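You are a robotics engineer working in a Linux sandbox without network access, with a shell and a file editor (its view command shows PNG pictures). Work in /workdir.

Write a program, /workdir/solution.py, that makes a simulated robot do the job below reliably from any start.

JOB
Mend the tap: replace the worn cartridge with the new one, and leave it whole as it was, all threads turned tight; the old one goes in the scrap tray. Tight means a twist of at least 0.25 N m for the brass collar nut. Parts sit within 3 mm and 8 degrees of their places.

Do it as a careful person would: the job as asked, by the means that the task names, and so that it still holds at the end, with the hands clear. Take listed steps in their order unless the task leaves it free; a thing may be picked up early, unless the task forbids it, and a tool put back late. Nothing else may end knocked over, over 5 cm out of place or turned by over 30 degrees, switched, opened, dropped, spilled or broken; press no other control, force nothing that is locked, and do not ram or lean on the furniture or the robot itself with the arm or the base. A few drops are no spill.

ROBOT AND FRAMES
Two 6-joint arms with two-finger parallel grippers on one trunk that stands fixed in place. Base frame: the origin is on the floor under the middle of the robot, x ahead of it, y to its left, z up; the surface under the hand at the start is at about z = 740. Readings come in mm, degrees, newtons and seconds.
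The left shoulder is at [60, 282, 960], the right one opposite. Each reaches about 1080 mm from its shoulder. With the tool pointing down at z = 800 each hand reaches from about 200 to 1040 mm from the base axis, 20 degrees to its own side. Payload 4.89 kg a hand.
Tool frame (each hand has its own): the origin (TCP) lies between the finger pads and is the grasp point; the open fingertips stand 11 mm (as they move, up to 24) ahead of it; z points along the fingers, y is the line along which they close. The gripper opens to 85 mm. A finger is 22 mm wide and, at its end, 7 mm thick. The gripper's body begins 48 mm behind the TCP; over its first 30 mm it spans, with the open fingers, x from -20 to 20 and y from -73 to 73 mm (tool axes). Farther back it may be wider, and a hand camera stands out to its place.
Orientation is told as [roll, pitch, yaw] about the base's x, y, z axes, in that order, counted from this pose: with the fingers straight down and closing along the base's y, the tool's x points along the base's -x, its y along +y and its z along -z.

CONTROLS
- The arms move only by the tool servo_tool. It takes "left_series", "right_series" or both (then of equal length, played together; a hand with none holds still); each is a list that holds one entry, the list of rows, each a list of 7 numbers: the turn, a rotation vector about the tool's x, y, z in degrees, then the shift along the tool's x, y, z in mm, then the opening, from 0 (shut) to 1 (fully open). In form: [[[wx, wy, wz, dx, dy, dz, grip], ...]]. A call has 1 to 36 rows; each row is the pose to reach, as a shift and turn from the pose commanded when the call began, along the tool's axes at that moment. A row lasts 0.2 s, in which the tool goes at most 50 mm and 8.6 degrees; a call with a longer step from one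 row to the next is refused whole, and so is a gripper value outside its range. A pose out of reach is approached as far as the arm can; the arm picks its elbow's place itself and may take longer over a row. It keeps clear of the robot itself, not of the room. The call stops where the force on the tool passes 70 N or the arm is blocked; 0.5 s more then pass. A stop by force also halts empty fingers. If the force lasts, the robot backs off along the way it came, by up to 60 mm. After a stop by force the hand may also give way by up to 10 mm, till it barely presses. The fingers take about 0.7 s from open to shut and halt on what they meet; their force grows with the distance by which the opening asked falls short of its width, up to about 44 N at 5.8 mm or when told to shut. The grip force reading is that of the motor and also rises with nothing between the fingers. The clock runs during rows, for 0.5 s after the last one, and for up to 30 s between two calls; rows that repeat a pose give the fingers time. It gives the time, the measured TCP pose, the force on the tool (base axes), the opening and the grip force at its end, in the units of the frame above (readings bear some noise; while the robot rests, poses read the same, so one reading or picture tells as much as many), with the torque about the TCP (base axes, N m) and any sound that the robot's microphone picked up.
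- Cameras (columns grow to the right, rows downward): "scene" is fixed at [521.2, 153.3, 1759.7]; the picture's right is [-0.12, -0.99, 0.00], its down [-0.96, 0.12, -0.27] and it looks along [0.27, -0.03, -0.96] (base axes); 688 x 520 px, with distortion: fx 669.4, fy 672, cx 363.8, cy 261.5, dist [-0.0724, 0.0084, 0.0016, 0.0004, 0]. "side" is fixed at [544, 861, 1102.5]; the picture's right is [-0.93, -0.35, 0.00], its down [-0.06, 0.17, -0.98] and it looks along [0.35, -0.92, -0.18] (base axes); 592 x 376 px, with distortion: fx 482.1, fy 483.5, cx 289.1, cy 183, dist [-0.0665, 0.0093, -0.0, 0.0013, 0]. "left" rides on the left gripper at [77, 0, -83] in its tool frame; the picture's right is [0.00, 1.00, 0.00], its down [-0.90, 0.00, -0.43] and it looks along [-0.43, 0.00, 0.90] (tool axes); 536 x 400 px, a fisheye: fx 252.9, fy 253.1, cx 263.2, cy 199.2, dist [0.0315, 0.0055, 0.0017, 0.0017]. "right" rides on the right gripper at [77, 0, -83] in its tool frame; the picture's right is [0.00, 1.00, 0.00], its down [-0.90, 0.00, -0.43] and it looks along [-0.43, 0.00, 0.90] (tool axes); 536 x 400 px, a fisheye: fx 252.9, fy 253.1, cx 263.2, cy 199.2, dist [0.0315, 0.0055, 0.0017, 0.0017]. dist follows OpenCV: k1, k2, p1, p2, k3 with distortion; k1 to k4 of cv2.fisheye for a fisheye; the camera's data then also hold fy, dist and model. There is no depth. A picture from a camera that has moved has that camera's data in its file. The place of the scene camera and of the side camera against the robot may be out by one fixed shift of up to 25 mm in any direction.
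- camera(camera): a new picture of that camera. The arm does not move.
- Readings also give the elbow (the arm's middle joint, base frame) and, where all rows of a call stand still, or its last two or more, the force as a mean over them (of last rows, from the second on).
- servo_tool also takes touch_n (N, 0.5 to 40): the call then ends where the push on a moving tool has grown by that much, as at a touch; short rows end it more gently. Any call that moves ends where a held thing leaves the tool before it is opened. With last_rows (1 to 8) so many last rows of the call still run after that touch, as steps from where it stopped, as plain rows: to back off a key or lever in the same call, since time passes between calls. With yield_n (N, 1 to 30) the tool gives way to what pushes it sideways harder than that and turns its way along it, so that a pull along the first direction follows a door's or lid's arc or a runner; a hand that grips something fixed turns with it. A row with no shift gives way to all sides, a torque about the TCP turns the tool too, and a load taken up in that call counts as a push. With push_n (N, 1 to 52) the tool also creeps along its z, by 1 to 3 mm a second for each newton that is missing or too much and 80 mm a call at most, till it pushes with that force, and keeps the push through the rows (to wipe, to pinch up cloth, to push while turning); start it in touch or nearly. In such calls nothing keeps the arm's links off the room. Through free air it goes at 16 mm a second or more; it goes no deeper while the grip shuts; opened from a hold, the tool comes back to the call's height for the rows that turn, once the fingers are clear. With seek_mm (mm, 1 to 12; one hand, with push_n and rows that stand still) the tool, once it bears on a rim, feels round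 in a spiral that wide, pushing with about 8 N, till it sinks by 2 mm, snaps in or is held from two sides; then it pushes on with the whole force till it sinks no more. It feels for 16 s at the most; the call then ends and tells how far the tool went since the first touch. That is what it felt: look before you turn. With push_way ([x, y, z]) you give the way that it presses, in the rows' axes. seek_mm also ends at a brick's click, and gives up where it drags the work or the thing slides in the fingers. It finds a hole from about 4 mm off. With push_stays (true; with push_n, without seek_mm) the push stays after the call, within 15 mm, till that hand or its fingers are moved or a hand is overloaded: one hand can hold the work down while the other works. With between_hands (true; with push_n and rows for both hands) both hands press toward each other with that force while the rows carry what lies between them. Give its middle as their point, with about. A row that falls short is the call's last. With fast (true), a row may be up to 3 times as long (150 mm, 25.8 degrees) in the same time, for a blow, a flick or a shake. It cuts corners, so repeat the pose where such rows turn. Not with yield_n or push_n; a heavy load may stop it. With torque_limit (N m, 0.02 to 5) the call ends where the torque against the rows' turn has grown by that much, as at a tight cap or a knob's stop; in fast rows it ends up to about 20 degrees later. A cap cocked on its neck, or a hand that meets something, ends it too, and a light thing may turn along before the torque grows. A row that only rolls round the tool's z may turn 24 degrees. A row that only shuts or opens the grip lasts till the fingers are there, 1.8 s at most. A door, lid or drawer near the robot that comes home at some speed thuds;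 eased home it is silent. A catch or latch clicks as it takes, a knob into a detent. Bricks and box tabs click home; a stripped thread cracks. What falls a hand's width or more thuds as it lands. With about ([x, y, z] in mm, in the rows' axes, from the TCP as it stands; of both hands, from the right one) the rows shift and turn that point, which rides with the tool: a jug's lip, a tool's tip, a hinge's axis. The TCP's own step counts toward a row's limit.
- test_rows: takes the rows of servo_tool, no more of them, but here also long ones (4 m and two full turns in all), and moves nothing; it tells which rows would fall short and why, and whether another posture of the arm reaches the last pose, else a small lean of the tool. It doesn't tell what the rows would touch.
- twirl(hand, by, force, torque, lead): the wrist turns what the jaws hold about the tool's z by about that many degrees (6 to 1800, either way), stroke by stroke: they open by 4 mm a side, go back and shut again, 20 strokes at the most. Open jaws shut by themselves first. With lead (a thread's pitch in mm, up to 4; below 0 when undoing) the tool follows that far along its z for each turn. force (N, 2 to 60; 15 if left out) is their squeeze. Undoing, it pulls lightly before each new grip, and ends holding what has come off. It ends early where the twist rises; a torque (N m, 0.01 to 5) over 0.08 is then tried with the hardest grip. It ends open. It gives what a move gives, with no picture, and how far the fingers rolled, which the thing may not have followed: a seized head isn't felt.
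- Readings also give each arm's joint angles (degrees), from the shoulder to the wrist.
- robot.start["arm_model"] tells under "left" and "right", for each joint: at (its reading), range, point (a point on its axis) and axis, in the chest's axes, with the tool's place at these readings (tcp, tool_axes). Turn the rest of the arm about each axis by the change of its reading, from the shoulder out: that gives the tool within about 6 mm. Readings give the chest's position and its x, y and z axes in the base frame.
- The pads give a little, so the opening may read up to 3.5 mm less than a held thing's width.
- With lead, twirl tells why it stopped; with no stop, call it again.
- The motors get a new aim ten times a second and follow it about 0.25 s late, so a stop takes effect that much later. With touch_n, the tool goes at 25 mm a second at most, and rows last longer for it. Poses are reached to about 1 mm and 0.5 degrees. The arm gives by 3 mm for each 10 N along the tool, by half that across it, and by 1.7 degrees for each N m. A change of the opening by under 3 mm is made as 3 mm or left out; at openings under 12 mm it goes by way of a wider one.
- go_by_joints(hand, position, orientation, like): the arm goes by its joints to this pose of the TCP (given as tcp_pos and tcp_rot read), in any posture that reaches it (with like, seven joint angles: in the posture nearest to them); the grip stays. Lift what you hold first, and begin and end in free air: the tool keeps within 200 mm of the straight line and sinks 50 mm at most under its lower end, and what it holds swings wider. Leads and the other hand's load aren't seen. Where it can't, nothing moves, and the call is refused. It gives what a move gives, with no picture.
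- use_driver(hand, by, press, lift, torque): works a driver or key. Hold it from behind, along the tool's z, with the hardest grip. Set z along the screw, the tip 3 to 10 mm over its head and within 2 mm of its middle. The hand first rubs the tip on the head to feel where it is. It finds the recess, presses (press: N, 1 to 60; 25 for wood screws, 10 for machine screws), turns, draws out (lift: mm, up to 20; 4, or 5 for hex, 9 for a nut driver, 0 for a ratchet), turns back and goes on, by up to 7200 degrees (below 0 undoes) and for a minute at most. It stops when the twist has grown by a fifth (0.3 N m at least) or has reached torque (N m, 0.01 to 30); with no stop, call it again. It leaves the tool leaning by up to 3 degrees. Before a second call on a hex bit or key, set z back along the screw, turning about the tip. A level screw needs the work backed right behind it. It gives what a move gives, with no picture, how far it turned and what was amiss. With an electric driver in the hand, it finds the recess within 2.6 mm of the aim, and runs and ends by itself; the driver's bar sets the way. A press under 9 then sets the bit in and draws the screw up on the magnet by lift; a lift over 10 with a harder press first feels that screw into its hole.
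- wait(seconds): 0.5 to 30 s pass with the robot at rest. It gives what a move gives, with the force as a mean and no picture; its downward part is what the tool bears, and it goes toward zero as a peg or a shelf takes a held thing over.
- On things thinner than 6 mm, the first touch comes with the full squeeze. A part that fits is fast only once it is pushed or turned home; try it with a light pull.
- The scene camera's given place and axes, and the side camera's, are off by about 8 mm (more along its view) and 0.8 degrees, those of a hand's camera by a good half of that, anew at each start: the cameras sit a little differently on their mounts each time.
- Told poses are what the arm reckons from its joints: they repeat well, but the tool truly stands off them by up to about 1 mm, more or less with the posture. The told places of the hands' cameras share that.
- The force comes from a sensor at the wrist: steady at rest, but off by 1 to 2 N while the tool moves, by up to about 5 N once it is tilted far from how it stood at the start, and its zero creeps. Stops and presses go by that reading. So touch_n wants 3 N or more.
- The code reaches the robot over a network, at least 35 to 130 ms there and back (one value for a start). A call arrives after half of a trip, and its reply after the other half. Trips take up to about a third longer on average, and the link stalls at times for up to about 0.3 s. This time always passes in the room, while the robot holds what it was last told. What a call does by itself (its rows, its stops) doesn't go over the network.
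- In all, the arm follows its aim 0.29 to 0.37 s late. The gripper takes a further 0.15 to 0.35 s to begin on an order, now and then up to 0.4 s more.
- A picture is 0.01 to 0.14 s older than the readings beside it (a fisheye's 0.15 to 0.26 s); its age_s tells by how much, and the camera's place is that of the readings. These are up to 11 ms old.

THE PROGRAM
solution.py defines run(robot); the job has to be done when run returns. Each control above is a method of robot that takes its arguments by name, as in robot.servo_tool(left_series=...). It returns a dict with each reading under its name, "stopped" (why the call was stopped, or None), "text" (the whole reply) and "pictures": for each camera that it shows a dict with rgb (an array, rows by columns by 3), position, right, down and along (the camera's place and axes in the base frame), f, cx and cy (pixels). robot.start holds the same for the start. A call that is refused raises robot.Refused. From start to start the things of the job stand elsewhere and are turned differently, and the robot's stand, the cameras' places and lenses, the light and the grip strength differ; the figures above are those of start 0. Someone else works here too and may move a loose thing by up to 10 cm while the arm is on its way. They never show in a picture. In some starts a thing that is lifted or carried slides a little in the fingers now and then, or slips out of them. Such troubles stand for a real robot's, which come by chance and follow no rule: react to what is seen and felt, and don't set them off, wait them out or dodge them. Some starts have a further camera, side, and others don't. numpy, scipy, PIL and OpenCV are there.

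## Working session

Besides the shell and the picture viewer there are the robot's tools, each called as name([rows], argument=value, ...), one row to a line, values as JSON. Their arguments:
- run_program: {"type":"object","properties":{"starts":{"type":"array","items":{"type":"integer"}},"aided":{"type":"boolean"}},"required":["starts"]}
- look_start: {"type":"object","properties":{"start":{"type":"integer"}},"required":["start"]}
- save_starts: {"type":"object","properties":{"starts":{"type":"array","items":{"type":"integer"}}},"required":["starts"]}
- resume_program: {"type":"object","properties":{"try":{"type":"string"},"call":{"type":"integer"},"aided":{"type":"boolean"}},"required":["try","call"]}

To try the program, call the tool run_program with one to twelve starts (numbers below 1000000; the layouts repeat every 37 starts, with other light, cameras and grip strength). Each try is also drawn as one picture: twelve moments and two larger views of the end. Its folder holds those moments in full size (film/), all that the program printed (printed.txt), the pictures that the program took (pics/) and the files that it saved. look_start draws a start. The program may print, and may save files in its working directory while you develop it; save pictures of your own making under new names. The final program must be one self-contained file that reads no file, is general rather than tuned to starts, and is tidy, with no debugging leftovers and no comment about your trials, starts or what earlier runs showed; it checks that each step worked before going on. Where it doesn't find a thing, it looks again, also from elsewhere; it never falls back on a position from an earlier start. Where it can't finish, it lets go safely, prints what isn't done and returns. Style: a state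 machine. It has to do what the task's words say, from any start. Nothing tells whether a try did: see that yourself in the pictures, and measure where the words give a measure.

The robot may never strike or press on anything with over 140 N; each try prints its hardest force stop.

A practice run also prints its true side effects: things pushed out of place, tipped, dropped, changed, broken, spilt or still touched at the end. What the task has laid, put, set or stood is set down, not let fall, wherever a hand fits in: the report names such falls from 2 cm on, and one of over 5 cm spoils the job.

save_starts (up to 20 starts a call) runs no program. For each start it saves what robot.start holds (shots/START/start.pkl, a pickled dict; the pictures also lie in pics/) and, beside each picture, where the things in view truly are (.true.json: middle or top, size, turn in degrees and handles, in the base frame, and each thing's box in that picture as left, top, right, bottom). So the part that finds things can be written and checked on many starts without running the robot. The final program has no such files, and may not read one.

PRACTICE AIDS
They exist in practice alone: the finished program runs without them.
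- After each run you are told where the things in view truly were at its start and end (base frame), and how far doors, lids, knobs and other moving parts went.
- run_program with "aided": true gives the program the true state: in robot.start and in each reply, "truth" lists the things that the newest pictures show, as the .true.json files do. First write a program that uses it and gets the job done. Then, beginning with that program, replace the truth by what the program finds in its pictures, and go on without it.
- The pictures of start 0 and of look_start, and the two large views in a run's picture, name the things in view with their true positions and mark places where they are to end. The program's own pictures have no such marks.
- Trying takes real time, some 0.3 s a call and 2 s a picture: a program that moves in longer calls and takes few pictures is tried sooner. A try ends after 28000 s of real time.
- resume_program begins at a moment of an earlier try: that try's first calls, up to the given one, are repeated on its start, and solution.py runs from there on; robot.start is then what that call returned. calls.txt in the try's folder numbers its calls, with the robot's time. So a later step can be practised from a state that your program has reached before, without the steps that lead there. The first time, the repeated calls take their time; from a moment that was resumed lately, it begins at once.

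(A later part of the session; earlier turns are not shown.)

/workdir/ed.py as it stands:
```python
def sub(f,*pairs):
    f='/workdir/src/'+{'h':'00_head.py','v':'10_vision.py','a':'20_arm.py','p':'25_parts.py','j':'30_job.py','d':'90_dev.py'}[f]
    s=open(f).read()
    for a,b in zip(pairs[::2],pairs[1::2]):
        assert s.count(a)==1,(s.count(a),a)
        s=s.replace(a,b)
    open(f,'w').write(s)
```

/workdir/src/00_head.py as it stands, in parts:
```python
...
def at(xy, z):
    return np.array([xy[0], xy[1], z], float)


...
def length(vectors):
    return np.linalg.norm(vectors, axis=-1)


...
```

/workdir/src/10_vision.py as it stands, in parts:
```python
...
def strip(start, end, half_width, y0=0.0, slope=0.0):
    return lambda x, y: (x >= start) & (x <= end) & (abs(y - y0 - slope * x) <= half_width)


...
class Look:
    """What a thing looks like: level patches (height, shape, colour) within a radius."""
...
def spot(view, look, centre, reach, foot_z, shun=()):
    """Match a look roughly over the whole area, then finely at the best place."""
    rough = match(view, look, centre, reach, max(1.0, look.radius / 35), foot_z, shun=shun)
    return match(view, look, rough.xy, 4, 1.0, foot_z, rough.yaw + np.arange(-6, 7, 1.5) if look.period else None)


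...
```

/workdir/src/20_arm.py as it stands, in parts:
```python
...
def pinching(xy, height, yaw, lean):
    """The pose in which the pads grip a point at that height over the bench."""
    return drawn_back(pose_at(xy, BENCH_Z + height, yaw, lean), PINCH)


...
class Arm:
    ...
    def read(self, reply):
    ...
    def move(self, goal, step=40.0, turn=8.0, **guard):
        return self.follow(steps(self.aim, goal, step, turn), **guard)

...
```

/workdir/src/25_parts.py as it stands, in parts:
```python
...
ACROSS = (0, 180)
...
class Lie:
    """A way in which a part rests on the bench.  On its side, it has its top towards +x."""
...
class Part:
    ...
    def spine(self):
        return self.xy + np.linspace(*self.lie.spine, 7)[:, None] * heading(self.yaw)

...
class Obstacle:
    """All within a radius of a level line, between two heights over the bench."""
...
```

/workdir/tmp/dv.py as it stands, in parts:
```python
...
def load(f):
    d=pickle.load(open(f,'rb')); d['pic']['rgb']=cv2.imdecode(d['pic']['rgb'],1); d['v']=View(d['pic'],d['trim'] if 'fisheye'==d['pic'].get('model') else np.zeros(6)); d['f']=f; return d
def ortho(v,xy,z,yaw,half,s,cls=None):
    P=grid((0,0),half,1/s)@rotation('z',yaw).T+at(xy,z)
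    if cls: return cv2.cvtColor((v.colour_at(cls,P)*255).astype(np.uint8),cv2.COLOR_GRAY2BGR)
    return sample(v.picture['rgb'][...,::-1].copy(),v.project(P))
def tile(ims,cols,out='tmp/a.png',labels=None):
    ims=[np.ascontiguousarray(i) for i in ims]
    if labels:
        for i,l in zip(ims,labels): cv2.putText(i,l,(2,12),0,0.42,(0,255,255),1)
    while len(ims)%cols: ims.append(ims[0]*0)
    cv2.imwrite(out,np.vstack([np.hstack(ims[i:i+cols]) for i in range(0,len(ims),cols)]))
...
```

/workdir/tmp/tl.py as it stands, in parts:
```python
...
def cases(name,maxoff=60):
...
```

```bash
cd /workdir && sed -n 341,660p src/30_job.py; cat src/90_dev.py
```

```text
    def recover(self):
        """Work out whether a part that slipped still hangs in the fingers, is back on the tap or has fallen."""
        arm, part = self.arm, self.part
        aloft = length(arm.pose[:2] - self.tap.xy) > 30 and arm.pose[2] > BENCH_Z + part.lie.hold + 35
        if part.place is Place.HAND and aloft and arm.grip(30.0, 27.0):
            part.true = False
            return State.LAY_DOWN
        part.place, part.xy = Place.BENCH, arm.pose[:2]
        arm.open_to(part.upright.width + 20)
        if arm is self.fitter and length(part.xy - self.tap.xy) < 250 and self.feel_foot() > part.home_z - MISSING:
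            part.place = Place.TAP
            if self.goal is Place.TAP:
                return State.TIGHTEN if part is self.nut else State.CHECK_SEAT
        return State.CHOOSE

    def let_go(self):
        if self.arm.held_width:
            self.lay_down()
        return State.WITHDRAW

    def withdraw(self):
        self.arm.open_to(max(self.arm.opening, self.part.lie.width + 10))
        self.arm.park()
        return State.END

    # ------------------------------------------------------------------------ choosing

    def step_done(self):
        self.plan.pop(0)
        self.choices, self.turning_spot = 0, None
        self.arm.sounds.clear()
        return State.CHOOSE

    def use(self, arm):
        if arm is not self.arm:
            self.arm.park()
            self.arm = arm
        return arm

    def user(self):
        """The arm that is to take the part in turn to its goal."""
        return self.scrapper() if self.goal is Place.TRAY else self.fitter

    def picker(self, xy):
        """The arm that takes the part from a place on the bench: the one that needs it, if it reaches."""
        over = pose_at(xy, BENCH_Z + self.part.upright.height + FINGERTIP + 10)
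        if self.user().spare_reach(over) > 0:
            return self.user()
        return max(self.arms, key=lambda arm: arm.spare_reach(over))

    def scrapper(self):
        """The arm that puts the worn cartridge in the tray: the fitter, unless it had to lean far."""
        return min(self.arms, key=lambda arm: (max(-self.tray_pose(arm)[4], 14), arm is not self.fitter))

    def tray_pose(self, arm):
        """The pose, leaning no more than the reach asks for, that sets the worn cartridge in the tray."""
        yaw, lie = arm.azimuth(self.tray.xy), self.worn.lie
        far = arm.spare_reach(pose_at(self.tray.xy, BENCH_Z + lie.hold + 45)) < 0
        xy = self.tray.xy - 15 * (far or lie is not self.worn.upright) * heading(yaw)
        for lean in range(0, 31, 2):
            pose = drawn_back(pose_at(xy, BENCH_Z + 4 + 17.5 * heading(lean)[1], yaw, lean), lie.hold)
            if arm.spare_reach(at_height(pose, pose[2] + 35)) > 0:
                break
        return pose

    def unwound(self, pose):
        """The same pose with the yaw at which the wrist is least wound."""
        ahead = self.arm.azimuth(pose[:2])
        return np.r_[pose[:5], ahead + wrap(pose[5] - ahead)]

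    def tap_obstacles(self):
        """Body, stem and spout."""
        tap = self.tap.xy
        return [Obstacle(tap, tap, 29, 120), Obstacle(tap, tap, 8, 138),
                Obstacle(tap, tap - 108 * heading(self.tap.yaw), 15, 66, 30)]

    def obstacles(self):
        """The tap, the tray's rim, the sloping leaflet and the other loose parts."""
        found = self.tap_obstacles()
        corners = self.tray.xy + turned([(70, 55), (-70, 55), (-70, -55), (70, -55)], self.tray.yaw)
        found += [Obstacle(corners[k - 1], corners[k], 3, 24) for k in range(4)]
        if self.leaflet.score > 0.7:
            found += [Obstacle(*self.leaflet.xy + turned([(x, -200), (x, 200)], self.leaflet.yaw), 20, 1.3 * x)
                      for x in range(20, 221, 40)]
        return found + [Obstacle(*part.spine()[[0, -1]], part.radius, part.lie.height + 5)
                        for part in self.other_loose_parts()]

    def other_loose_parts(self):
        return [part for part in self.parts if part.place in (Place.BENCH, Place.TRAY) and part is not self.part]

    def bare_spot(self, arms, room_wanted, from_tap):
        """A spot of bare bench with that much room round it, about that far from the tap, that the arms reach."""
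        places = grid(self.tap.xy, 600, 5, BENCH_Z)
        xy = places[..., :2]
        bare = cv2.medianBlur((self.scene.colour_at("bench", places) > 0.5).astype(np.uint8), 3)
        room = 5 * cv2.distanceTransform(bare, cv2.DIST_L2, 5)
        taken = [(self.tap.xy, from_tap - room_wanted), (self.tray.xy, 130)] + self.taken_spots
        taken += [(part.xy, part.extent + 25) for part in self.parts if part.place is Place.BENCH]
        for centre, radius in taken:
            room = np.minimum(room, length(xy - centre) - radius)
        cost = length(xy - self.tap.xy) + 20 * np.maximum(room_wanted - room, 0) + 80 * np.maximum(50 - room, 0)
        for arm in arms:
            away = length(xy - arm.pivot[:2])
            cost += 5 * np.maximum(abs(away - 620) - 190, 0) + 100 * np.maximum(away - 940 + room_wanted, 0)
        return xy[np.unravel_index(cost.argmin(), cost.shape)]

    def room(self, pose):
        """The least distance of hand and wrist from the obstacles on their way into a pose."""
        hand = hand_points(self.arm.opening) @ tool_axes(pose).T
        way_in = np.vstack([hand + drawn_back(pose, back)[:3] for back in (0, 12, 24, 40, 70)])
        wrist = self.arm.wrist(pose)
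        return min(min(thing.distance(way_in), thing.distance(wrist) - 70) for thing in self.obstacles())

    def hindrance(self, pose):
        """What speaks against a pose: too little room or reach, a wound or leaning wrist, a vain try of it."""
        room, wound = self.room(pose), abs(pose[5] - self.arm.azimuth(pose[:2]))
        tries = sum(length(pose[:3] - vain[:3]) < 10 and length(pose[3:] - vain[3:]) < 25 for vain in self.vain_poses)
        return (20 * max(0, 10 - room) + 200 * max(0, 3 - room) + 200 * max(0, -self.arm.spare_reach(pose))
                + winding_cost(wound) + (150 + abs(pose[4])) * bool(pose[4]) + 350 * tries)

    def plan_grip(self):
        """Choose twist, lean and opening of the hand: clear of all else, in reach, and as plain as may be."""
        arm, part = self.arm, self.part

        def adopt(choice):
            part.twist, part.lean, arm.opening = choice
            return self.unwound(part.grip_pose(part.xy, part.yaw))

        def cost(choice):
            hindrance = self.hindrance(adopt(choice))
            wound_at_tap = abs(wrap(self.tap.yaw + part.twist - self.fitter.azimuth(self.tap.xy)))
            return hindrance + winding_cost(wound_at_tap) * part.true + abs(wrap(part.twist)) / 4 - arm.opening

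        openings = part.lie.width + 22, part.lie.width + 12
        return adopt(min(itertools.product(part.lie.twists, LEAN_CHOICES, openings), key=cost))

    def way_out(self, obstacles, margin):
        """The shortest level shift that takes the part that far clear of the obstacles, or as far as it can."""
        def room(shift):
            return min(thing.beside(self.part.spine() + shift).min() for thing in obstacles) - self.part.radius

        def worth(shift):
            rooms = [room(share * shift) for share in np.linspace(0, 1, 5)]
            return min(rooms[-1], margin) + 3 * min(0, min(rooms) - min(rooms[0], 0) + 1)

        if room(np.zeros(2)) >= margin:
            return np.zeros(2)
        return max((distance * heading(yaw) for distance in range(0, 100, 10) for yaw in range(0, 360, 15)), key=worth)

    # ------------------------------------------------------------------------ handling

    def feel_foot(self):
        """Touch the top of the part on the tap, again if the result is unforeseen; gives the height of its foot."""
        arm, part = self.arm, self.part
        above = part.upright.height + FINGERTIP
        arm.travel(pose_at(self.tap.xy, TRAVEL_Z + 10 * (part is self.new), self.tap.yaw))
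        arm.settle()
        arm.open_to(part.feeler)
        heights = [BENCH_Z + part.seat]
        while len(heights) < 4:
            heights.append(arm.feel_down(heights[0] + above - 7) - above)
            arm.rise(4)
            if abs(heights[-1] - heights[-2]) < 1.2:
                break
            arm.settle()
        return heights[-1]

    def straddle(self, foot_z):
        """Bring the open fingers from the top of the part on the tap down to either side of it."""
        arm, lie = self.arm, self.part.upright
        arm.open_to(lie.width + 20)
        arm.feel_down(foot_z + lie.hold, 8.0, 5.0)

    def unscrew(self):
        """Turn the gripped nut back under a light pull until it comes away; tells whether it did."""
        arm, z, width = self.arm, self.arm.aim[2], self.nut.upright.width
        middle = arm.azimuth(self.tap.xy)
        for _ in range(8):
            z += NUT_PITCH * (middle + STROKE / 2 - arm.aim[5]) / 360
            arm.move(pose_at(self.tap.xy, z + 2, middle + STROKE / 2), turn=20.0, torque_limit=2.5)
            if arm.move(at_height(arm.aim, z + 10), 2.0, touch_n=12):
                return True
            arm.open_to(width + 12)
            arm.move(pose_at(self.tap.xy, z, middle - STROKE / 2), turn=20.0)
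            if not arm.grip(width):
                break
        return False

    def approach(self, pose, gap):
        """Come down from the travel height, at the last along the fingers, to that far short of a pose."""
        arm = self.arm
        entry = arm.nearest(drawn_back(pose, 70))
        arm.travel(at_height(entry, TRAVEL_Z))
        arm.settle()
        arm.go(steps(arm.aim, entry, 5.0), touch_n=10)
        arm.go(steps(entry, arm.nearest(drawn_back(pose, gap)), 5.0), touch_n=10)

    def carry(self, goal):
        """Take the held part over a pose, no higher than it has to go over the tap and the things on the bench."""
        arm, part = self.arm, self.part
        low = BENCH_Z + 85 + part.lie.hold + abs(part.lean)

        def raised(pose):
            clear = length(pose[:2] - self.tap.xy) - part.extent - 55
            return arm.nearest(at_height(pose, min(max(TRAVEL_Z - clear, low), TRAVEL_Z)))

        start, end = raised(arm.aim), raised(goal)
        arm.go(steps(arm.aim, start, 20.0) + [start] + [raised(pose) for pose in steps(start, end, 20.0)])

    def set_down(self, pose):
        """Lower the held part until it rests, and let go if that is at about this pose; tells whether it was."""
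        arm, part = self.arm, self.part
        if not arm.move(arm.nearest(at_height(pose, pose[2] + 21)), 5.0, touch_n=6):
            return False
        arm.feel_down(pose[2] - 10, 4.0)
        arm.open_to(part.lie.width + 20)
        part.place = Place.BENCH
        arm.move(arm.nearest(drawn_back(arm.aim, 35)))
        return True

    # ------------------------------------------------------------------------ finding

    def look_over_bench(self):
        for arm in self.arms:
            arm.park()
        return View(self.robot.camera(camera="scene")["pictures"]["scene"])

    def find_tray(self):
        """Look at the tray, past what the hand holds; if it has gone, look over the whole bench for it."""
        arm = self.arm
        for _ in range(3):
            view = arm.look_down_at(self.tray.xy + 110 * heading(arm.azimuth(self.tray.xy) + 90))
            seen = match(view, TRAY_LOOK, self.tray.xy, 160, 3, BENCH_Z)
            if seen.score > 0.55:
                self.tray = seen
                return
            scene = self.look_over_bench()
            scene.position = self.scene.position
            self.tray = match(scene, TRAY_LOOK, self.tap.xy, 700, 6, BENCH_Z)
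        raise Stuck("the scrap tray is not to be found")

    def in_tray(self, view):
        """Whether the view shows the tray round the part."""
        tray = match(view, TRAY_LOOK, self.tray.xy, 110, 3, BENCH_Z)
        return tray.score > 0.55 and np.all(abs(turned(self.part.xy - tray.xy, -tray.yaw)) < [58, 43])

    def likely_places(self):
        """Where to look for the part: where it was, where the bench has changed, and round the tap."""
        yield self.part.xy
        scene = self.look_over_bench()
        scene.position = self.scene.position
        places = grid(self.tap.xy, 700, 3, BENCH_Z + 15)
        covered = (self.scene.colour_at("bench", places) > 0.6) & (scene.colour_at("bench", places) < 0.4)
        count, labels = cv2.connectedComponents((cv2.blur(covered.astype(np.float32), (9, 9)) > 0.25).astype(np.uint8))
        blobs = [places[labels == label].mean(axis=0)[:2] for label in range(1, count)]
        unknown = [xy for xy in blobs if all(thing.beside(xy) > 10 for thing in self.standing_things())]
        yield from sorted(unknown, key=lambda xy: length(xy - self.part.xy))[:6]
        yield from (self.tap.xy + 110 * heading(self.tap.yaw + yaw) for yaw in (-140, -50, 50, 140))
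        yield self.tray.xy
        yield from (self.tap.xy + 260 * heading(self.tap.yaw + yaw) for yaw in (-100, -140, 180, 140, 100))

    def standing_things(self):
        return [thing for thing in self.obstacles() if thing.bottom < 0]

    def look_from_above(self, xy):
        """A view of a place from straight above, or from as near to that as reach and room allow."""
        arm = self.arm
        poses = [pose_at(xy + CAMERA_ARM * heading(yaw), z, yaw) for z in (TRAVEL_Z, TRAVEL_Z + 150)
                 for yaw in arm.azimuth(xy) + np.array([0, 130, -130])]
        arm.travel(max(poses, key=lambda pose: 10 * min(self.room(arm.nearest(pose)), 20)
                       + min(arm.spare_reach(pose), 0) - pose[2] / 5))
        return arm.look()

    def look_for_part(self, xy):
        """The best sighting of the part about a place, with the way it lies and the view that shows it."""
        found = None
        for _ in range(3):
            self.use(self.picker(xy))
            view = self.look_from_above(xy)
            sightings = {lie: spot(view, lie.look, xy, 140, BENCH_Z, self.standing_things()) for lie in self.part.lies}
            sightings[self.part.upright].score += UPRIGHT_FAVOUR
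            lie, seen = max(sightings.items(), key=lambda item: item[1].score)
            if found and found[0].score > 0.85 and seen.score < 0.6:
                break
            found = seen, lie, view
            if seen.score < 0.52 or length(seen.xy - xy) < 20:
                break
            xy = seen.xy
        return found

    def measure(self, view, seen):
        """Sharpen the place and yaw of the upright part, and judge whether they can be trusted."""
        part = self.part
        traced = trace_upright(view, part.edges, seen, BENCH_Z)
        part.xy, trust = traced.xy, 1.0
        if part is self.lever:
            part.yaw = traced.yaw
        if part is self.new:
            lug = lug_sighting(view, part.xy)
            part.yaw, trust = lug.yaw, lug.score
        beside_plate = np.max(abs(turned(part.xy - self.tap.xy, -self.tap.yaw)) - [55, 70]) > part.radius - 3
        part.true = beside_plate and trust > 0.6 or self.choices > 8

    def trim_camera(self):
        """Trim the camera of the helping arm on the part, seen from three sides."""
        arm, part = self.arm, self.part
        views = [arm.look_down_at(part.xy, arm.azimuth(part.xy) + turn) for turn in (-110, 110, 0)]
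        z = BENCH_Z + part.lie.height / 2
        marks = {view: at(spot(view, part.lie.look, part.xy, 30, BENCH_Z).xy, z) for view in views}
        arm.trim, part.xy, _ = fit_trim(marks)


def run(robot):
    Repair(robot).run()


# ======================================================================= DEV ONLY
import pickle, time, sys
np.set_printoptions(suppress=True, precision=2, linewidth=200)
_DEV = {'job': None, 'n': 0, 'truth': [], 'state': '', 'log': open('log.txt', 'w')}
_NAMES = {'lever': 'chrome tap lever', 'dome cover': 'chrome dome cover', 'stop ring': 'red stop ring', 'collar nut': 'brass collar nut', 'worn cartridge': 'worn cartridge', 'new cartridge': 'new cartridge'}
def L(*a):
    print(*a, file=_DEV['log'], flush=True)
def _true(part):
    for t in _DEV['truth']:
        if t['name'] == _NAMES[part.name]:
            yaw = t['yaw'] + 90; c = np.array(t['centre'][:2], float)
            c = c + heading(yaw) * {'lever': 31.5, 'worn cartridge': 1.5, 'new cartridge': 1.5}.get(part.name, 0)
            return c, t['foot_top_z'][0], wrap(yaw), t['tilt']
class _Proxy:
    def __init__(s, r): s.r = r; s.start = r.start; s.Refused = r.Refused; s.last = None
    def __getattr__(s, name):
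        def call(**kw):
            _DEV['n'] += 1
            if _DEV['n'] > DEV_MAX: raise SystemError('too many calls')
            o = getattr(s.r, name)(**kw); job = _DEV['job']
            if 'truth' in o: _DEV['truth'] = o['truth']
            side = kw.get('hand') or kw.get('camera') or ('left' if 'left_series' in kw else 'right')
            f = sys._getframe(1); who = []
            while f and len(who) < 8:
                if f.f_code.co_name not in ('play', 'move', 'follow', 'go', '<listcomp>', '<genexpr>', 'wrapped', 'run', '<module>') and f.f_code.co_filename == call.__code__.co_filename: who.append(f.f_code.co_name)
                f = f.f_back
            tr = _true(job.part)
            if name == 'camera':
                who += ['dev', 'dev']; p = dict(o['pictures'][side]); tag = '%03d_%s_%s' % (_DEV['n'], who[1] if who[0] == 'look' and who[1] != 'look_down_at' else who[min(2, len(who) - 1)], job.part.name.split()[0])
                p['rgb'] = cv2.imencode('.png', p['rgb'])[1]
                pickle.dump(dict(pic=p, pose=job.arm.pose, trim=job.arm.trim, truth=o.get('truth'), tr=tr, twist=job.part.twist, xy=job.part.xy, tap=getattr(job, 'tap', None) and (job.tap.xy, job.tap.yaw)), open(tag + '.pkl', 'wb'))
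                L('   PIC', tag, tr or ''); return o
            p = np.array(o[side + '_tcp_pos']); r = np.array(o[side + '_tcp_rot'])
            rel = ''
            if tr:
                d = tr[0] - p[:2]; rel = '| part x%.1f y%.1f h%.1f yaw%.0f tilt%d foot%d' % (d @ heading(r[2]), d @ heading(r[2] + 90), p[2] - tr[1], wrap(tr[2] - r[2]), tr[3], tr[1])
            ex = {k: v for k, v in o.items() if not k.startswith(('left', 'right', 'chest', 'text', 'truth', 'pictures', 'stop', 'time'))}
            g = {k: v for k, v in kw.items() if k in ('touch_n', 'torque_limit', 'push_n', 'by')}
            L('%3d t%.0f %s %s' % (_DEV['n'], o['time'], side[0], '<'.join(who[:2])), g or '', p.round(1), r.round(1), 'F', np.round(o[side + '_ft_force'], 0).astype(int), 'Tz', o[side + '_torque'][2], 'w', o[side + '_width'], rel, (o.get('stopped') or '').replace('the force on the tool changed by as much as was asked', 'TOUCH').split('; the commanded')[0][:150], ex or '')
            return o
        return call
def _wrapf(name):
    f = globals()[name]
    def wrapped(*a, **k):
        r = f(*a, **k)
        if sys._getframe(1).f_code.co_name == 'spot': return r
        L('     ', name, [n for n, v in globals().items() if len(a) > 1 and v is a[1]], r); return r
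    globals()[name] = wrapped
for _n in ('match', 'spot', 'trace_upright', 'lug_sighting', 'fit_trim'):
    if _n in globals(): _wrapf(_n)
def _wrapm(name, state):
    f = getattr(Repair, name)
    def wrapped(s, *a, **k):
        if state and name != 'choose':
            L('==', name.upper(), s.part.name); _DEV['state'] += ' ' + name + ('(%s)' % s.part.name.split()[0] if name in ('take_off', 'find') else '')
        r = f(s, *a, **k)
        if not state: L('     ', name, r)
        if name == 'gauge': L('   TAP', s.tap)
        if name in ('take_off', 'pick_up') and s.arm.held_width and DEV_PICS: s.arm.look()
        return r
    setattr(Repair, name, wrapped)
for _s in State:
    if _s is not State.END: _wrapm(_s.name.lower(), True)
for _n in ('feel_foot', 'plan_grip', 'bare_spot', 'in_tray', 'way_out'):
    if hasattr(Repair, _n): _wrapm(_n, False)
DEV_PICS = False; DEV_MAX = 650
def run(robot):
    t0 = time.time()
    job = _DEV['job'] = Repair(_Proxy(robot))
    try: job.run()
    finally: L('STATES', _DEV['state']); print('real %.0f' % (time.time() - t0))
```

```bash
cd /workdir && cat exp11.py; cat tmp/ls2.py; cat tmp/dv.py; cat ed.py; cat lg ln; ls runs | tail -30
```

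```text
def run(robot):
    job=_DEV['job']=Repair(_Proxy(robot)); job.survey(); job.gauge(); arm=job.arm
    def tell(w): tr=_true(job.part); L('EXP',job.part.name.split()[0],w,tr and ('tilt',tr[3],'foot',tr[1]),'lie',job.part.lies.index(job.part.lie),_DEV['n'])
    def right(part):
        for _ in range(5):
            st=job.find(); tell('found '+st.name)
            if part.lie is part.upright: return
            if st is State.STAND_UP: job.stand_up()
            else:
                job.pick_up()
                if part.place is Place.HAND: job.lay_down()
    for part in job.parts:
      try:
        job.part=part; job.goal=Place.TAP; job.choices=1
        if part is job.worn: continue
        if part is job.new:
            job.find(); job.pick_up()
        else: job.take_off()
        xy=job.turning_spot=job.bare_spot([job.arm],150,330); yaw=job.arm.azimuth(xy)+math.copysign(90,-job.arm.pivot[1])
        up=part.upright
        if part in (job.lever,job.new): yaw+=180
        pose=job.unwound(part.grip_pose(xy,yaw)); job.carry(pose); job.set_down(pose); part.xy,part.yaw=xy,yaw
        def knock(turns,width,shift=0,turn=0):
            part.xy=part.xy+shift*heading(part.yaw); part.yaw+=turn
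            part.lie=Lie(up.look,up.height,width,up.hold,turns=turns); job.stand_up(); part.lie=up
        if part is job.lever:
            knock(((0,19,60),(9,60,15)),27,-38,180); right(part)
        elif part is job.new:
            knock(((0,16,17.5),),35); right(part)
        else:
            r=up.width/2
            knock(((0,15,r),),up.width); right(part)
            if part is not job.ring:
                part.yaw=yaw; knock(part.lies[1].turns,up.width); right(part)
        job.pick_up(); job.goal=Place.BENCH; job.lay_down()
      except (Dropped,Blocked,Stuck) as e:
        tell('EXC '+repr(e)); job.arm.open_to(80); part.place=Place.BENCH; part.xy=job.arm.pose[:2]
    job.arm.park()
exec(open('tmp/dv.py').read())
ims=[];lab=[]
for p in '015_start11/037 015_start9/038 015_start9/056 015_start9/068 017_start13/226 017_start13/263 020_start3/054 020_start3/057 020_start3/078 020_start3/063'.split():
    d=load(glob.glob('runs/'+p+'*')[0]); c=np.array([t for t in d['truth'] if 'lever' in t['name']][0]['centre'][:2])
    S={k:spot(d['v'],lk,c,60,740) for k,lk in LEVER_SIDE_LOOKS.items()}; k=max(S,key=lambda k:S[k].score); s=S[k]
    print(p,d['v'].position.round()-at(c,740),k,[round(s.score,2) for s in S.values()],int(length(s.xy-c)),[a for _,a in patches(d['v'],LEVER_SIDE_LOOKS[k],s.xy,s.yaw)])
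    im=np.ascontiguousarray(ortho(d['v'],s.xy,772,s.yaw,66,3)); g=grid((0,0),66,1/3)
    for h,sh,kind in LEVER_SIDE_LOOKS[k].patches[0:3:2]:
        m=sh(g[...,0],g[...,1]).astype(np.uint8); im[(cv2.dilate(m,None)-m)>0]=(255,255,0)
    ims.append(im[110:290]); lab.append(p)
tile(ims,3,labels=lab)
import glob,pickle,re,sys,time
exec(''.join(open(f).read() for f in sorted(glob.glob('src/[0-3]*.py'))))
np.set_printoptions(suppress=True,precision=2,linewidth=200)
def load(f):
    d=pickle.load(open(f,'rb')); d['pic']['rgb']=cv2.imdecode(d['pic']['rgb'],1); d['v']=View(d['pic'],d['trim'] if 'fisheye'==d['pic'].get('model') else np.zeros(6)); d['f']=f; return d
def ortho(v,xy,z,yaw,half,s,cls=None):
    P=grid((0,0),half,1/s)@rotation('z',yaw).T+at(xy,z)
    if cls: return cv2.cvtColor((v.colour_at(cls,P)*255).astype(np.uint8),cv2.COLOR_GRAY2BGR)
    return sample(v.picture['rgb'][...,::-1].copy(),v.project(P))
def tile(ims,cols,out='tmp/a.png',labels=None):
    ims=[np.ascontiguousarray(i) for i in ims]
    if labels:
        for i,l in zip(ims,labels): cv2.putText(i,l,(2,12),0,0.42,(0,255,255),1)
    while len(ims)%cols: ims.append(ims[0]*0)
    cv2.imwrite(out,np.vstack([np.hstack(ims[i:i+cols]) for i in range(0,len(ims),cols)]))
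def patches(v,look,xy,yaw,foot=740,step=1):
    P=grid(xy,look.radius,step); local=grid((0,0),look.radius,step)@rotation('z',yaw); n=len(P)//2
    return [(k,round(float(agreement(evidence(v,k,P+UP*(foot+h)),sh(local[...,0],local[...,1]).astype(np.float32),k)[n,n]),2)) for h,sh,k in look.patches]
def sub(f,*pairs):
    f='/workdir/src/'+{'h':'00_head.py','v':'10_vision.py','a':'20_arm.py','p':'25_parts.py','j':'30_job.py','d':'90_dev.py'}[f]
    s=open(f).read()
    for a,b in zip(pairs[::2],pairs[1::2]):
        assert s.count(a)==1,(s.count(a),a)
        s=s.replace(a,b)
    open(f,'w').write(s)
#!/bin/bash
# lg dir from-pattern nlines [grep -v pattern]
awk -v p="$2" '$0~p{f=1} f' runs/$1/log.txt | grep -v "${4:- look\|settle\|PIC\|travel<}" | sed 's/np.float64//g; s/array//g; s/Sighting//; s/stopped in row [0-9]* (\w* hand): //; s/\(\.[0-9][0-9]\)[0-9]\+/\1/g; s/  */ /g' | cut -c1-${W:-230} | head -$3
#!/bin/bash
# ln dir from to [grep -v]
awk -v a=$2 -v b=$3 '$1+0>=a&&$2~/^t[0-9]/{f=1} $1+0>b&&$2~/^t[0-9]/{exit} f' runs/$1/log.txt | grep -v "${4:- look\|settle\|PIC\|travel<\|approach<}" | sed "s/np.float64//g; s/array//g; s/Sighting//; s/stopped in row [0-9]* (\w* hand): //; s/\(\.[0-9][0-9]\)[0-9]\+/\1/g; s/{'touch_n[^}]*}//; s/ t[0-9]* [lr] / /; s/Tz [-0-9.]* //; s/| part/|/; s/  */ /g" | cut -c1-${W:-190}
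017_start12
017_start13
017_start3
017_start34
018_start0
018_start11
018_start19
018_start20
018_start21
018_start22
018_start24
018_start25
018_start27
018_start28
018_start30
018_start32
019_start21
019_start32
020_start19
020_start20
020_start25
020_start28
020_start3
020_start30
020_start33
020_start35
020_start40
020_start41
020_start42
020_start43
```

```bash
cd /workdir && cat > tmp/ls3.py <<'E'
exec(open('tmp/dv.py').read())
ims=[];lab=[]
for p in '015_start11/037 015_start9/038 015_start9/056 015_start9/068 017_start13/226 017_start13/263 020_start3/054 020_start3/057 020_start3/078 020_start3/063'.split():
    d=load(glob.glob('runs/'+p+'*')[0]); t=[t for t in d['truth'] if 'lever' in t['name']][0]; c=np.array(t['centre'][:2])
    print(p,(d['v'].position-at(c,740)).round(),t['centre'],t['yaw'],t['tilt'],t['foot_top_z'])
    ims.append(ortho(d['v'],c,772,0,75,2)); lab.append(p)
tile(ims,4,labels=lab)
E
python3 tmp/ls3.py
```

```text
015_start11/037 [  1. -28. 275.] [466.0, 150.0, 758.0] 178.0 90 [728.0, 788.0]
015_start9/038 [-31.  -7. 265.] [743.0, 50.0, 762.0] 99.0 90 [740.0, 784.0]
015_start9/056 [ 44.  59. 264.] [743.0, 50.0, 762.0] 99.0 90 [740.0, 784.0]
015_start9/068 [-297.   30.  967.] [743.0, 50.0, 762.0] 99.0 90 [740.0, 784.0]
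017_start13/226 [-77. -56. 145.] [803.0, 690.0, 758.0] -167.0 90 [730.0, 787.0]
017_start13/263 [-88. -57. 145.] [803.0, 690.0, 758.0] -167.0 90 [730.0, 787.0]
020_start3/054 [-47.  -1. 265.] [690.0, 48.0, 762.0] -71.0 90 [739.0, 785.0]
020_start3/057 [  92. -128.  265.] [690.0, 48.0, 762.0] -71.0 90 [739.0, 785.0]
020_start3/078 [ -2.  64. 265.] [690.0, 48.0, 762.0] -71.0 90 [739.0, 785.0]
020_start3/063 [110. -19. 265.] [690.0, 48.0, 762.0] -71.0 90 [739.0, 785.0]
```

View /workdir/tmp/a.png

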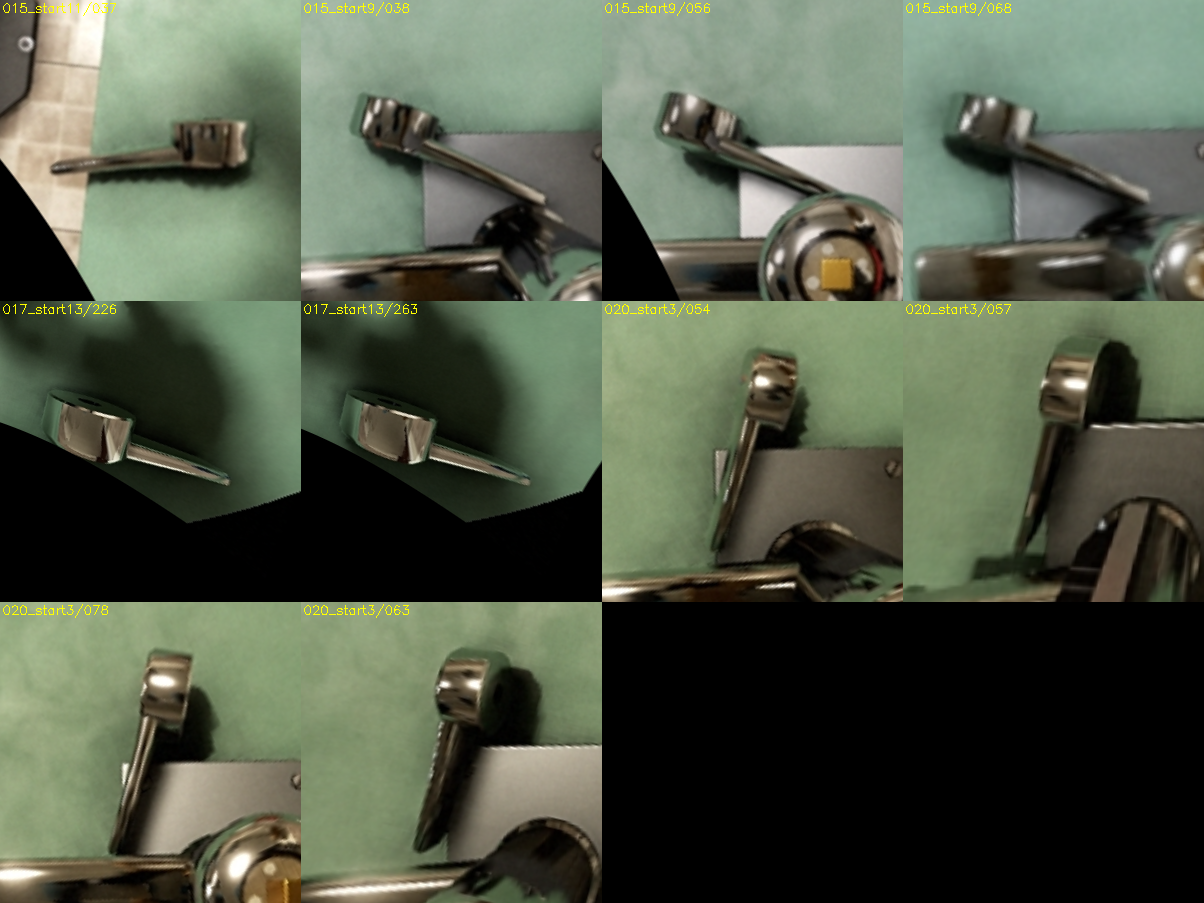

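```bash
cd /workdir && cat > tmp/ls4.py <<'E'
exec(open('tmp/dv.py').read())
from multiprocessing import Pool
cv2.setNumThreads(1)
def variants(s):
    hub=(34, strip(-54, -17, 11.5, s*5), "outline"); hg=(40, strip(-48, -22, 9, s*5), "grey")
    han=(30, strip(-16, 38, 3.3, 0, -s*0.1), "outline"); hang=(30, strip(-12, 34, 2, 0, -s*0.1), "grey")
    mid=(42, strip(-42, -30, 11.5, s*5), "outline")
    mid2=(40, strip(-47, -25, 11.5, s*5), "outline")
    root=(30, strip(-16, 12, 3.8, 0, -s*0.1), "outline")
    return {'a':[hub,hg,han,hang],'b':[mid,hg,han,hang],'c':[mid2,hg,han,hang],'d':[mid,hub,hg,han,hang],'e':[mid2,hg,han,hang,root]}
P='015_start11/037 015_start9/038 015_start9/056 015_start9/068 017_start13/226 020_start3/054 020_start3/057 020_start3/078 020_start3/063'.split()
def one(p):
    d=load(glob.glob('runs/'+p+'*')[0]); c=np.array([t for t in d['truth'] if 'lever' in t['name']][0]['centre'][:2]); out=p
    for k in variants(1):
        S={s:spot(d['v'],Look(60,360,variants(s)[k]),c,100,740) for s in (-1,1)}; b=max(S,key=lambda k:S[k].score); s=S[b]
        out+=' | %s %+d %.2f/%.2f d%d y%d'%(k,b,s.score,S[-b].score,length(s.xy-c),s.yaw)
    return out
with Pool(8) as pool: print('\n'.join(pool.map(one,P)))
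E
nproc; time python3 tmp/ls4.py
```

```text
2
015_start11/037 | a +1 0.83/0.62 d6 y177 | b +1 0.74/0.62 d6 y177 | c +1 0.81/0.70 d10 y177 | d +1 0.68/0.43 d7 y177 | e +1 0.67/0.53 d6 y177
015_start9/038 | a -1 0.73/0.61 d4 y21 | b -1 0.78/0.68 d8 y24 | c -1 0.77/0.64 d4 y22 | d -1 0.58/0.44 d5 y22 | e -1 0.71/0.55 d5 y22
015_start9/056 | a -1 0.77/0.56 d5 y21 | b -1 0.77/0.65 d5 y21 | c -1 0.80/0.59 d5 y19 | d -1 0.63/0.39 d5 y21 | e -1 0.67/0.48 d6 y21
015_start9/068 | a -1 0.75/0.64 d3 y21 | b -1 0.77/0.64 d4 y22 | c -1 0.77/0.68 d3 y21 | d -1 0.61/0.37 d4 y22 | e -1 0.64/0.56 d4 y21
017_start13/226 | a -1 0.80/0.71 d4 y13 | b -1 0.69/0.57 d10 y13 | c -1 0.73/0.62 d2 y13 | d -1 0.58/0.45 d3 y13 | e -1 0.55/0.49 d2 y15
020_start3/054 | a -1 0.75/0.63 d3 y100 | b -1 0.75/0.74 d10 y93 | c -1 0.76/0.73 d8 y99 | d -1 0.50/0.47 d4 y99 | e +1 0.64/0.59 d12 y112
020_start3/057 | a -1 0.75/0.75 d105 y-19 | b +1 0.74/0.70 d8 y105 | c +1 0.75/0.73 d104 y-3 | d -1 0.65/0.58 d5 y100 | e -1 0.82/0.59 d4 y102
020_start3/078 | a -1 0.80/0.70 d5 y100 | b -1 0.80/0.80 d15 y93 | c +1 0.71/0.68 d12 y111 | d -1 0.62/0.54 d3 y100 | e +1 0.62/0.61 d12 y111
020_start3/063 | a -1 0.81/0.71 d4 y99 | b -1 0.77/0.76 d11 y103 | c +1 0.76/0.71 d82 y-6 | d -1 0.65/0.58 d2 y100 | e -1 0.74/0.61 d6 y100
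real	0m42.082s
user	1m15.268s
sys	0m0.289s
```

```bash
cd /workdir && python3 - <<'E'
from ed import sub
sub('v','''LEVER_SIDE_LOOKS = {side: Look(66, 360, [
    (28, strip(-50, -9, 11.5), "outline"), (38, strip(-45, -15, 9), "grey"),
    (34, strip(-8, 55, 3.3, -side * 5, -side * 0.1), "outline"),
    (34, strip(-5, 50, 2, -side * 5, -side * 0.1), "grey"),
    (34, strip(-8, 20, 4, -side * 5, -side * 0.1), "outline")]) for side in (-1, 1)}
''','''LEVER_SIDE_LOOKS = {side: Look(63, 360, [
    (34, strip(-57, -20, 11.5, 5 * side), "outline"), (40, strip(-51, -25, 9, 5 * side), "grey"),
    (30, strip(-19, 35, 3.3, slope=-side / 10), "outline"), (30, strip(-15, 31, 2, slope=-side / 10), "grey")])
    for side in (-1, 1)}
''')
sub('p','Lie(look, 44, 23, 34, ACROSS, spine=(-30, 35), topple=side)','Lie(look, 44, 6, 30, ACROSS, spine=(-38, 27), topple=side)')
sub('j','''pinching(part.xy - 30 * way, lie.height, part.yaw, 0)), 0)
            arm.move(arm.aim + np.r_[55 * way''','''pinching(part.spine()[0] - 25 * way, lie.height, part.yaw, 0)), 0)
            arm.move(arm.aim + np.r_[60 * way''')
E
cat tmp/tl.py; ls runs/020_start30/*.pkl | tail -22
```

```text
exec(open('tmp/dv.py').read())
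import os,collections
LK={'lever':{'up':LEVER_LOOK,'flip':LEVER_FLIPPED_LOOK,'side':LEVER_SIDE_LOOKS[-1],'side2':LEVER_SIDE_LOOKS[1]},
'dome':{'up':DOME_LOOK,'flip':DOME_FLIPPED_LOOK,'side':DOME_EDGE_LOOK},'ring':{'up':RING_LOOK,'side':RING_EDGE_LOOK},
'nut':{'up':NUT_LOOK,'flip':NUT_FLIPPED_LOOK,'side':NUT_EDGE_LOOK},'new':{'up':NEW_LOOK,'side':NEW_LYING_LOOK},'worn':{'up':WORN_LOOK,'side':WORN_LYING_LOOK}}
def index():
    old=pickle.load(open('tmp/idx.pkl','rb')) if os.path.exists('tmp/idx.pkl') else {}
    for f in sorted(glob.glob('runs/0[1-9][0-9]_*/*.pkl')):
        if f in old or int(f[5:8])<13: continue
        d=pickle.load(open(f,'rb')); old[f]=(d['pic'].get('model'),np.array(d['pic']['position']),d['truth'])
    pickle.dump(old,open('tmp/idx.pkl','wb')); return {f:v for f,v in old.items() if os.path.exists(f)}
def cases(name,maxoff=60):
    seen={}
    for f,(model,pos,truth) in index().items():
        if model!='fisheye' or not 990<pos[2]<1030: continue
        for t in truth or []:
            if name in t['name'] and 720<t['foot_top_z'][0]<750:
                off=length(pos[:2]-t['centre'][:2]); key=(f.split('/')[1],tuple(np.round(np.array(t['centre'][:2])/8)),t['tilt']//20)
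                if off<maxoff and (key not in seen or off<seen[key][2]): seen[key]=(f,t,off)
    return sorted(seen.values(),key=lambda c:(c[1]['tilt']>45,c[1]['tilt']>135,c[0]))
if __name__=='__main__':
  for name in sys.argv[1:]:
    R=collections.defaultdict(list); FA=collections.defaultdict(list)
    for f,t,off in cases(name):
        d=load(f); c=np.array(t['centre'][:2]); tl='up' if t['tilt']<45 else 'side' if t['tilt']<135 else 'flip'
        for k,lk in LK[name].items():
            s=spot(d['v'],lk,c,40,740); R[tl,k].append((round(s.score,2),f.split('/')[1].replace('_start',':')))
            s=spot(d['v'],lk,c,150,740,shun=[Obstacle(c,c,70,0),Obstacle(d["tap"][0],d["tap"][0],29,0)]); FA[k].append((round(s.score,2),f.split('/')[1].replace('_start',':'),tuple(map(int,(s.xy-d['tap'][0])@rotation('z',d['tap'][1])[:2,:2]))))
    for (tl,k),v in R.items():
        v.sort(); print(name,'true',tl,'as',k,len(v),'min',v[0],'med',v[len(v)//2][0],'max',v[-1])
    for k,v in FA.items(): v.sort(); print(name,'  false',k,v[::-1][:3])
runs/020_start30/015_gauge_lever.pkl
runs/020_start30/019_gauge_lever.pkl
runs/020_start30/022_gauge_lever.pkl
runs/020_start30/025_gauge_lever.pkl
runs/020_start30/128_find_tray_worn.pkl
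runs/020_start30/131_scrap_worn.pkl
runs/020_start30/139_look_for_part_worn.pkl
runs/020_start30/142_look_for_part_new.pkl
runs/020_start30/146_find_new.pkl
runs/020_start30/149_look_for_part_new.pkl
runs/020_start30/152_look_for_part_new.pkl
runs/020_start30/155_look_for_part_new.pkl
runs/020_start30/158_look_for_part_new.pkl
runs/020_start30/161_look_for_part_new.pkl
runs/020_start30/164_look_for_part_new.pkl
runs/020_start30/167_look_for_part_new.pkl
runs/020_start30/170_look_for_part_new.pkl
runs/020_start30/173_look_for_part_new.pkl
runs/020_start30/176_look_for_part_new.pkl
runs/020_start30/179_look_for_part_new.pkl
runs/020_start30/182_look_for_part_new.pkl
runs/020_start30/185_look_for_part_new.pkl
```

```bash
cd /workdir && (timeout 560 python3 tmp/tl.py new ring > tmp/o1.txt 2>&1 & timeout 560 python3 tmp/tl.py lever > tmp/o2.txt 2>&1; wait); cat tmp/o1.txt tmp/o2.txt
```

```text
new true up as up 69 min (0.65, '016:7') med 0.78 max (0.86, '016:26')
new true up as side 69 min (0.28, '016:36') med 0.36 max (0.64, '016:31')
new true side as up 4 min (0.58, '013:0') med 0.62 max (0.63, '017:12')
new true side as side 4 min (0.99, '013:0') med 1.0 max (1.0, '017:34')
new   false up [(0.21, '016:11', (-85, -21)), (0.19, '020:42', (36, -15)), (0.12, '017:3', (-254, -206))]
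new   false side [(0.53, '016:11', (-67, -12)), (0.3, '014:5', (32, 17)), (0.27, '020:40', (-161, 55))]
ring true up as up 49 min (0.73, '013:12') med 1.15 max (1.17, '018:21')
ring true up as side 49 min (0.45, '013:12') med 0.58 max (0.61, '019:21')
ring true side as up 3 min (0.31, '017:13') med 0.33 max (0.57, '017:12')
ring true side as side 3 min (0.66, '017:12') med 1.05 max (1.06, '017:13')
ring true flip as up 3 min (1.04, '015:11') med 1.15 max (1.15, '015:8')
ring true flip as side 3 min (0.61, '015:13') med 0.62 max (0.65, '015:11')
ring   false up [(0.62, '014:14', (-137, -109)), (0.59, '020:40', (0, -273)), (0.59, '016:3', (4, -278))]
ring   false side [(0.63, '018:24', (0, -264)), (0.61, '020:20', (-8, -215)), (0.51, '016:26', (-231, 20))]
lever true up as up 52 min (0.84, '018:27') med 0.93 max (0.95, '020:30')
lever true up as flip 52 min (0.29, '017:3') med 0.4 max (0.52, '018:32')
lever true up as side 52 min (0.5, '019:21') med 0.6 max (0.72, '014:14')
lever true up as side2 52 min (0.51, '017:3') med 0.63 max (0.74, '013:3')
lever true side as up 5 min (0.15, '015:11') med 0.33 max (0.46, '020:3')
lever true side as flip 5 min (0.08, '017:13') med 0.24 max (0.27, '015:11')
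lever true side as side 5 min (0.18, '017:13') med 0.65 max (0.74, '020:3')
lever true side as side2 5 min (0.18, '017:13') med 0.65 max (0.81, '015:11')
lever true flip as up 14 min (0.04, '015:4') med 0.31 max (0.63, '017:12')
lever true flip as flip 14 min (0.13, '017:12') med 0.77 max (1.05, '017:13')
lever true flip as side 14 min (0.37, '017:12') med 0.64 max (0.72, '018:20')
lever true flip as side2 14 min (0.42, '017:12') med 0.64 max (0.67, '018:20')
lever   false up [(0.56, '015:15', (-86, 217)), (0.54, '015:17', (-52, -239)), (0.5, '020:30', (-201, -144))]
lever   false flip [(0.45, '018:20', (40, 19)), (0.44, '014:36', (-1, 60)), (0.43, '019:32', (-3, 62))]
lever   false side [(0.73, '015:15', (-73, -6)), (0.71, '015:16', (131, -183)), (0.69, '019:32', (1, 73))]
lever   false side2 [(0.7, '014:34', (-59, -2)), (0.69, '018:27', (-12, 74)), (0.69, '016:34', (-59, -1))]
```

```bash
cd /workdir && cat > tmp/ls5.py <<'E'
__name__='x'
exec(open('tmp/tl.py').read())
__name__='__main__'
from multiprocessing import Pool
cv2.setNumThreads(1)
def variants(s):
    hub=(34, strip(-57, -20, 11.5, s*5), "outline"); hg=(40, strip(-51, -25, 9, s*5), "grey")
    han=(30, strip(-19, 35, 3.3, 0, -s*0.1), "outline"); hang=(30, strip(-15, 31, 2, 0, -s*0.1), "grey")
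    sh=(30, strip(-21, -18, 5, s*11), "outline"); en=(34, strip(-56, -53, 10, s*5), "outline")
    foot=(40, strip(-50,-26,1,s*16.5),"outline"); top=(40, strip(-50,-26,1,-s*6.5),"outline")
    past=(30, strip(-10,25,1,s*16.5),"no outline"); past2=(30, lambda x,y:strip(-76,-64,11.5,s*5)(x,y),"not warm")
    return {'a':[hub,hg,han,hang],'f':[hub,hg,han,hang,sh],'g':[hub,hg,han,hang,sh,en],'h':[foot,top,hg,han,hang,sh],'i':[foot,top,hg,han,hang,sh,en]}
P='015_start11/037 015_start9/038 015_start9/056 017_start13/226 020_start3/054 020_start3/057 020_start3/078 020_start3/063'.split()
def one(p):
    d=load(glob.glob('runs/'+p+'*')[0]); c=np.array([t for t in d['truth'] if 'lever' in t['name']][0]['centre'][:2]); out=p
    for k in variants(1):
        S={s:spot(d['v'],Look(63,360,variants(s)[k]),c,30,740) for s in (-1,1)}; b=max(S,key=lambda k:S[k].score); s=S[b]
        out+=' | %s %+d %.2f/%.2f d%d y%d'%(k,b,s.score,S[-b].score,length(s.xy-c),s.yaw)
    return out
def two(f):
    d=load(f); c=np.array([t for t in d['truth'] if 'lever' in t['name']][0]['centre'][:2]); out=f[5:20]
    for k in variants(1):
        out+=' | %s %.2f'%(k,max(spot(d['v'],Look(63,360,variants(s)[k]),c,150,740,shun=[Obstacle(d["tap"][0],d["tap"][0],29,0)]).score for s in (-1,1)))
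    return out
F=[f for f,t,o in cases('lever') if any(k in f for k in '015_start15/ 015_start16/ 019_start32/ 014_start34/ 018_start27/ 018_start20/ 013_start3/ 014_start14/'.split())]
with Pool(2) as pool: print('\n'.join(pool.map(one,P))); print('\n'.join(pool.map(two,F)))
E
time python3 tmp/ls5.py
```

```text
015_start11/037 | a +1 0.81/0.65 d8 y177 | f +1 0.64/0.26 d7 y177 | g +1 0.51/0.19 d9 y177 | h +1 0.44/0.17 d9 y177 | i +1 0.41/0.09 d9 y177
015_start9/038 | a -1 0.71/0.68 d6 y21 | f -1 0.68/0.32 d7 y22 | g -1 0.59/0.28 d6 y22 | h -1 0.48/0.21 d6 y24 | i -1 0.36/0.05 d6 y24
015_start9/056 | a -1 0.76/0.58 d8 y21 | f -1 0.70/0.27 d9 y21 | g -1 0.68/0.23 d9 y21 | h +1 0.18/0.00 d15 y-175 | i -1 0.38/0.16 d8 y24
017_start13/226 | a -1 0.79/0.72 d6 y13 | f -1 0.68/0.56 d7 y13 | g -1 0.52/0.40 d7 y16 | h -1 0.59/0.47 d7 y13 | i -1 0.42/0.28 d7 y16
020_start3/054 | a -1 0.74/0.65 d7 y99 | f -1 0.66/0.36 d5 y99 | g -1 0.59/0.28 d5 y99 | h -1 0.39/0.12 d18 y88 | i -1 0.22/0.08 d19 y90
020_start3/057 | a -1 0.85/0.75 d5 y100 | f -1 0.71/0.61 d6 y102 | g -1 0.59/0.43 d6 y102 | h +1 0.49/0.13 d7 y105 | i +1 0.36/0.12 d8 y100
020_start3/078 | a -1 0.79/0.67 d7 y102 | f -1 0.66/0.00 d5 y100 | g -1 0.59/0.00 d7 y100 | h +1 0.29/0.13 d17 y-82 | i -1 0.11/0.00 d5 y-90
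020_start3/063 | a -1 0.83/0.71 d5 y99 | f -1 0.69/0.57 d5 y99 | g -1 0.53/0.41 d5 y100 | h +1 0.50/0.43 d1 y115 | i +1 0.38/0.35 d2 y115
013_start3/261_ | a 0.70 | f 0.51 | g 0.34 | h 0.40 | i 0.25
013_start3/308_ | a 0.71 | f 0.44 | g 0.31 | h 0.42 | i 0.35
013_start3/355_ | a 0.74 | f 0.54 | g 0.32 | h 0.43 | i 0.29
014_start14/253 | a 0.72 | f 0.44 | g 0.33 | h 0.42 | i 0.27
014_start34/302 | a 0.70 | f 0.44 | g 0.38 | h 0.46 | i 0.39
018_start27/246 | a 0.69 | f 0.50 | g 0.32 | h 0.39 | i 0.32
019_start32/043 | a 0.69 | f 0.35 | g 0.30 | h 0.31 | i 0.35
019_start32/054 | a 0.69 | f 0.39 | g 0.37 | h 0.33 | i 0.35
019_start32/120 | a 0.54 | f 0.29 | g 0.21 | h 0.22 | i 0.15
015_start15/037 | a 0.73 | f 0.63 | g 0.34 | h 0.46 | i 0.32
015_start16/037 | a 0.71 | f 0.63 | g 0.41 | h 0.44 | i 0.25
018_start20/254 | a 0.72 | f 0.65 | g 0.47 | h 0.46 | i 0.23
real	1m51.578s
user	3m39.850s
sys	0m0.219s
```

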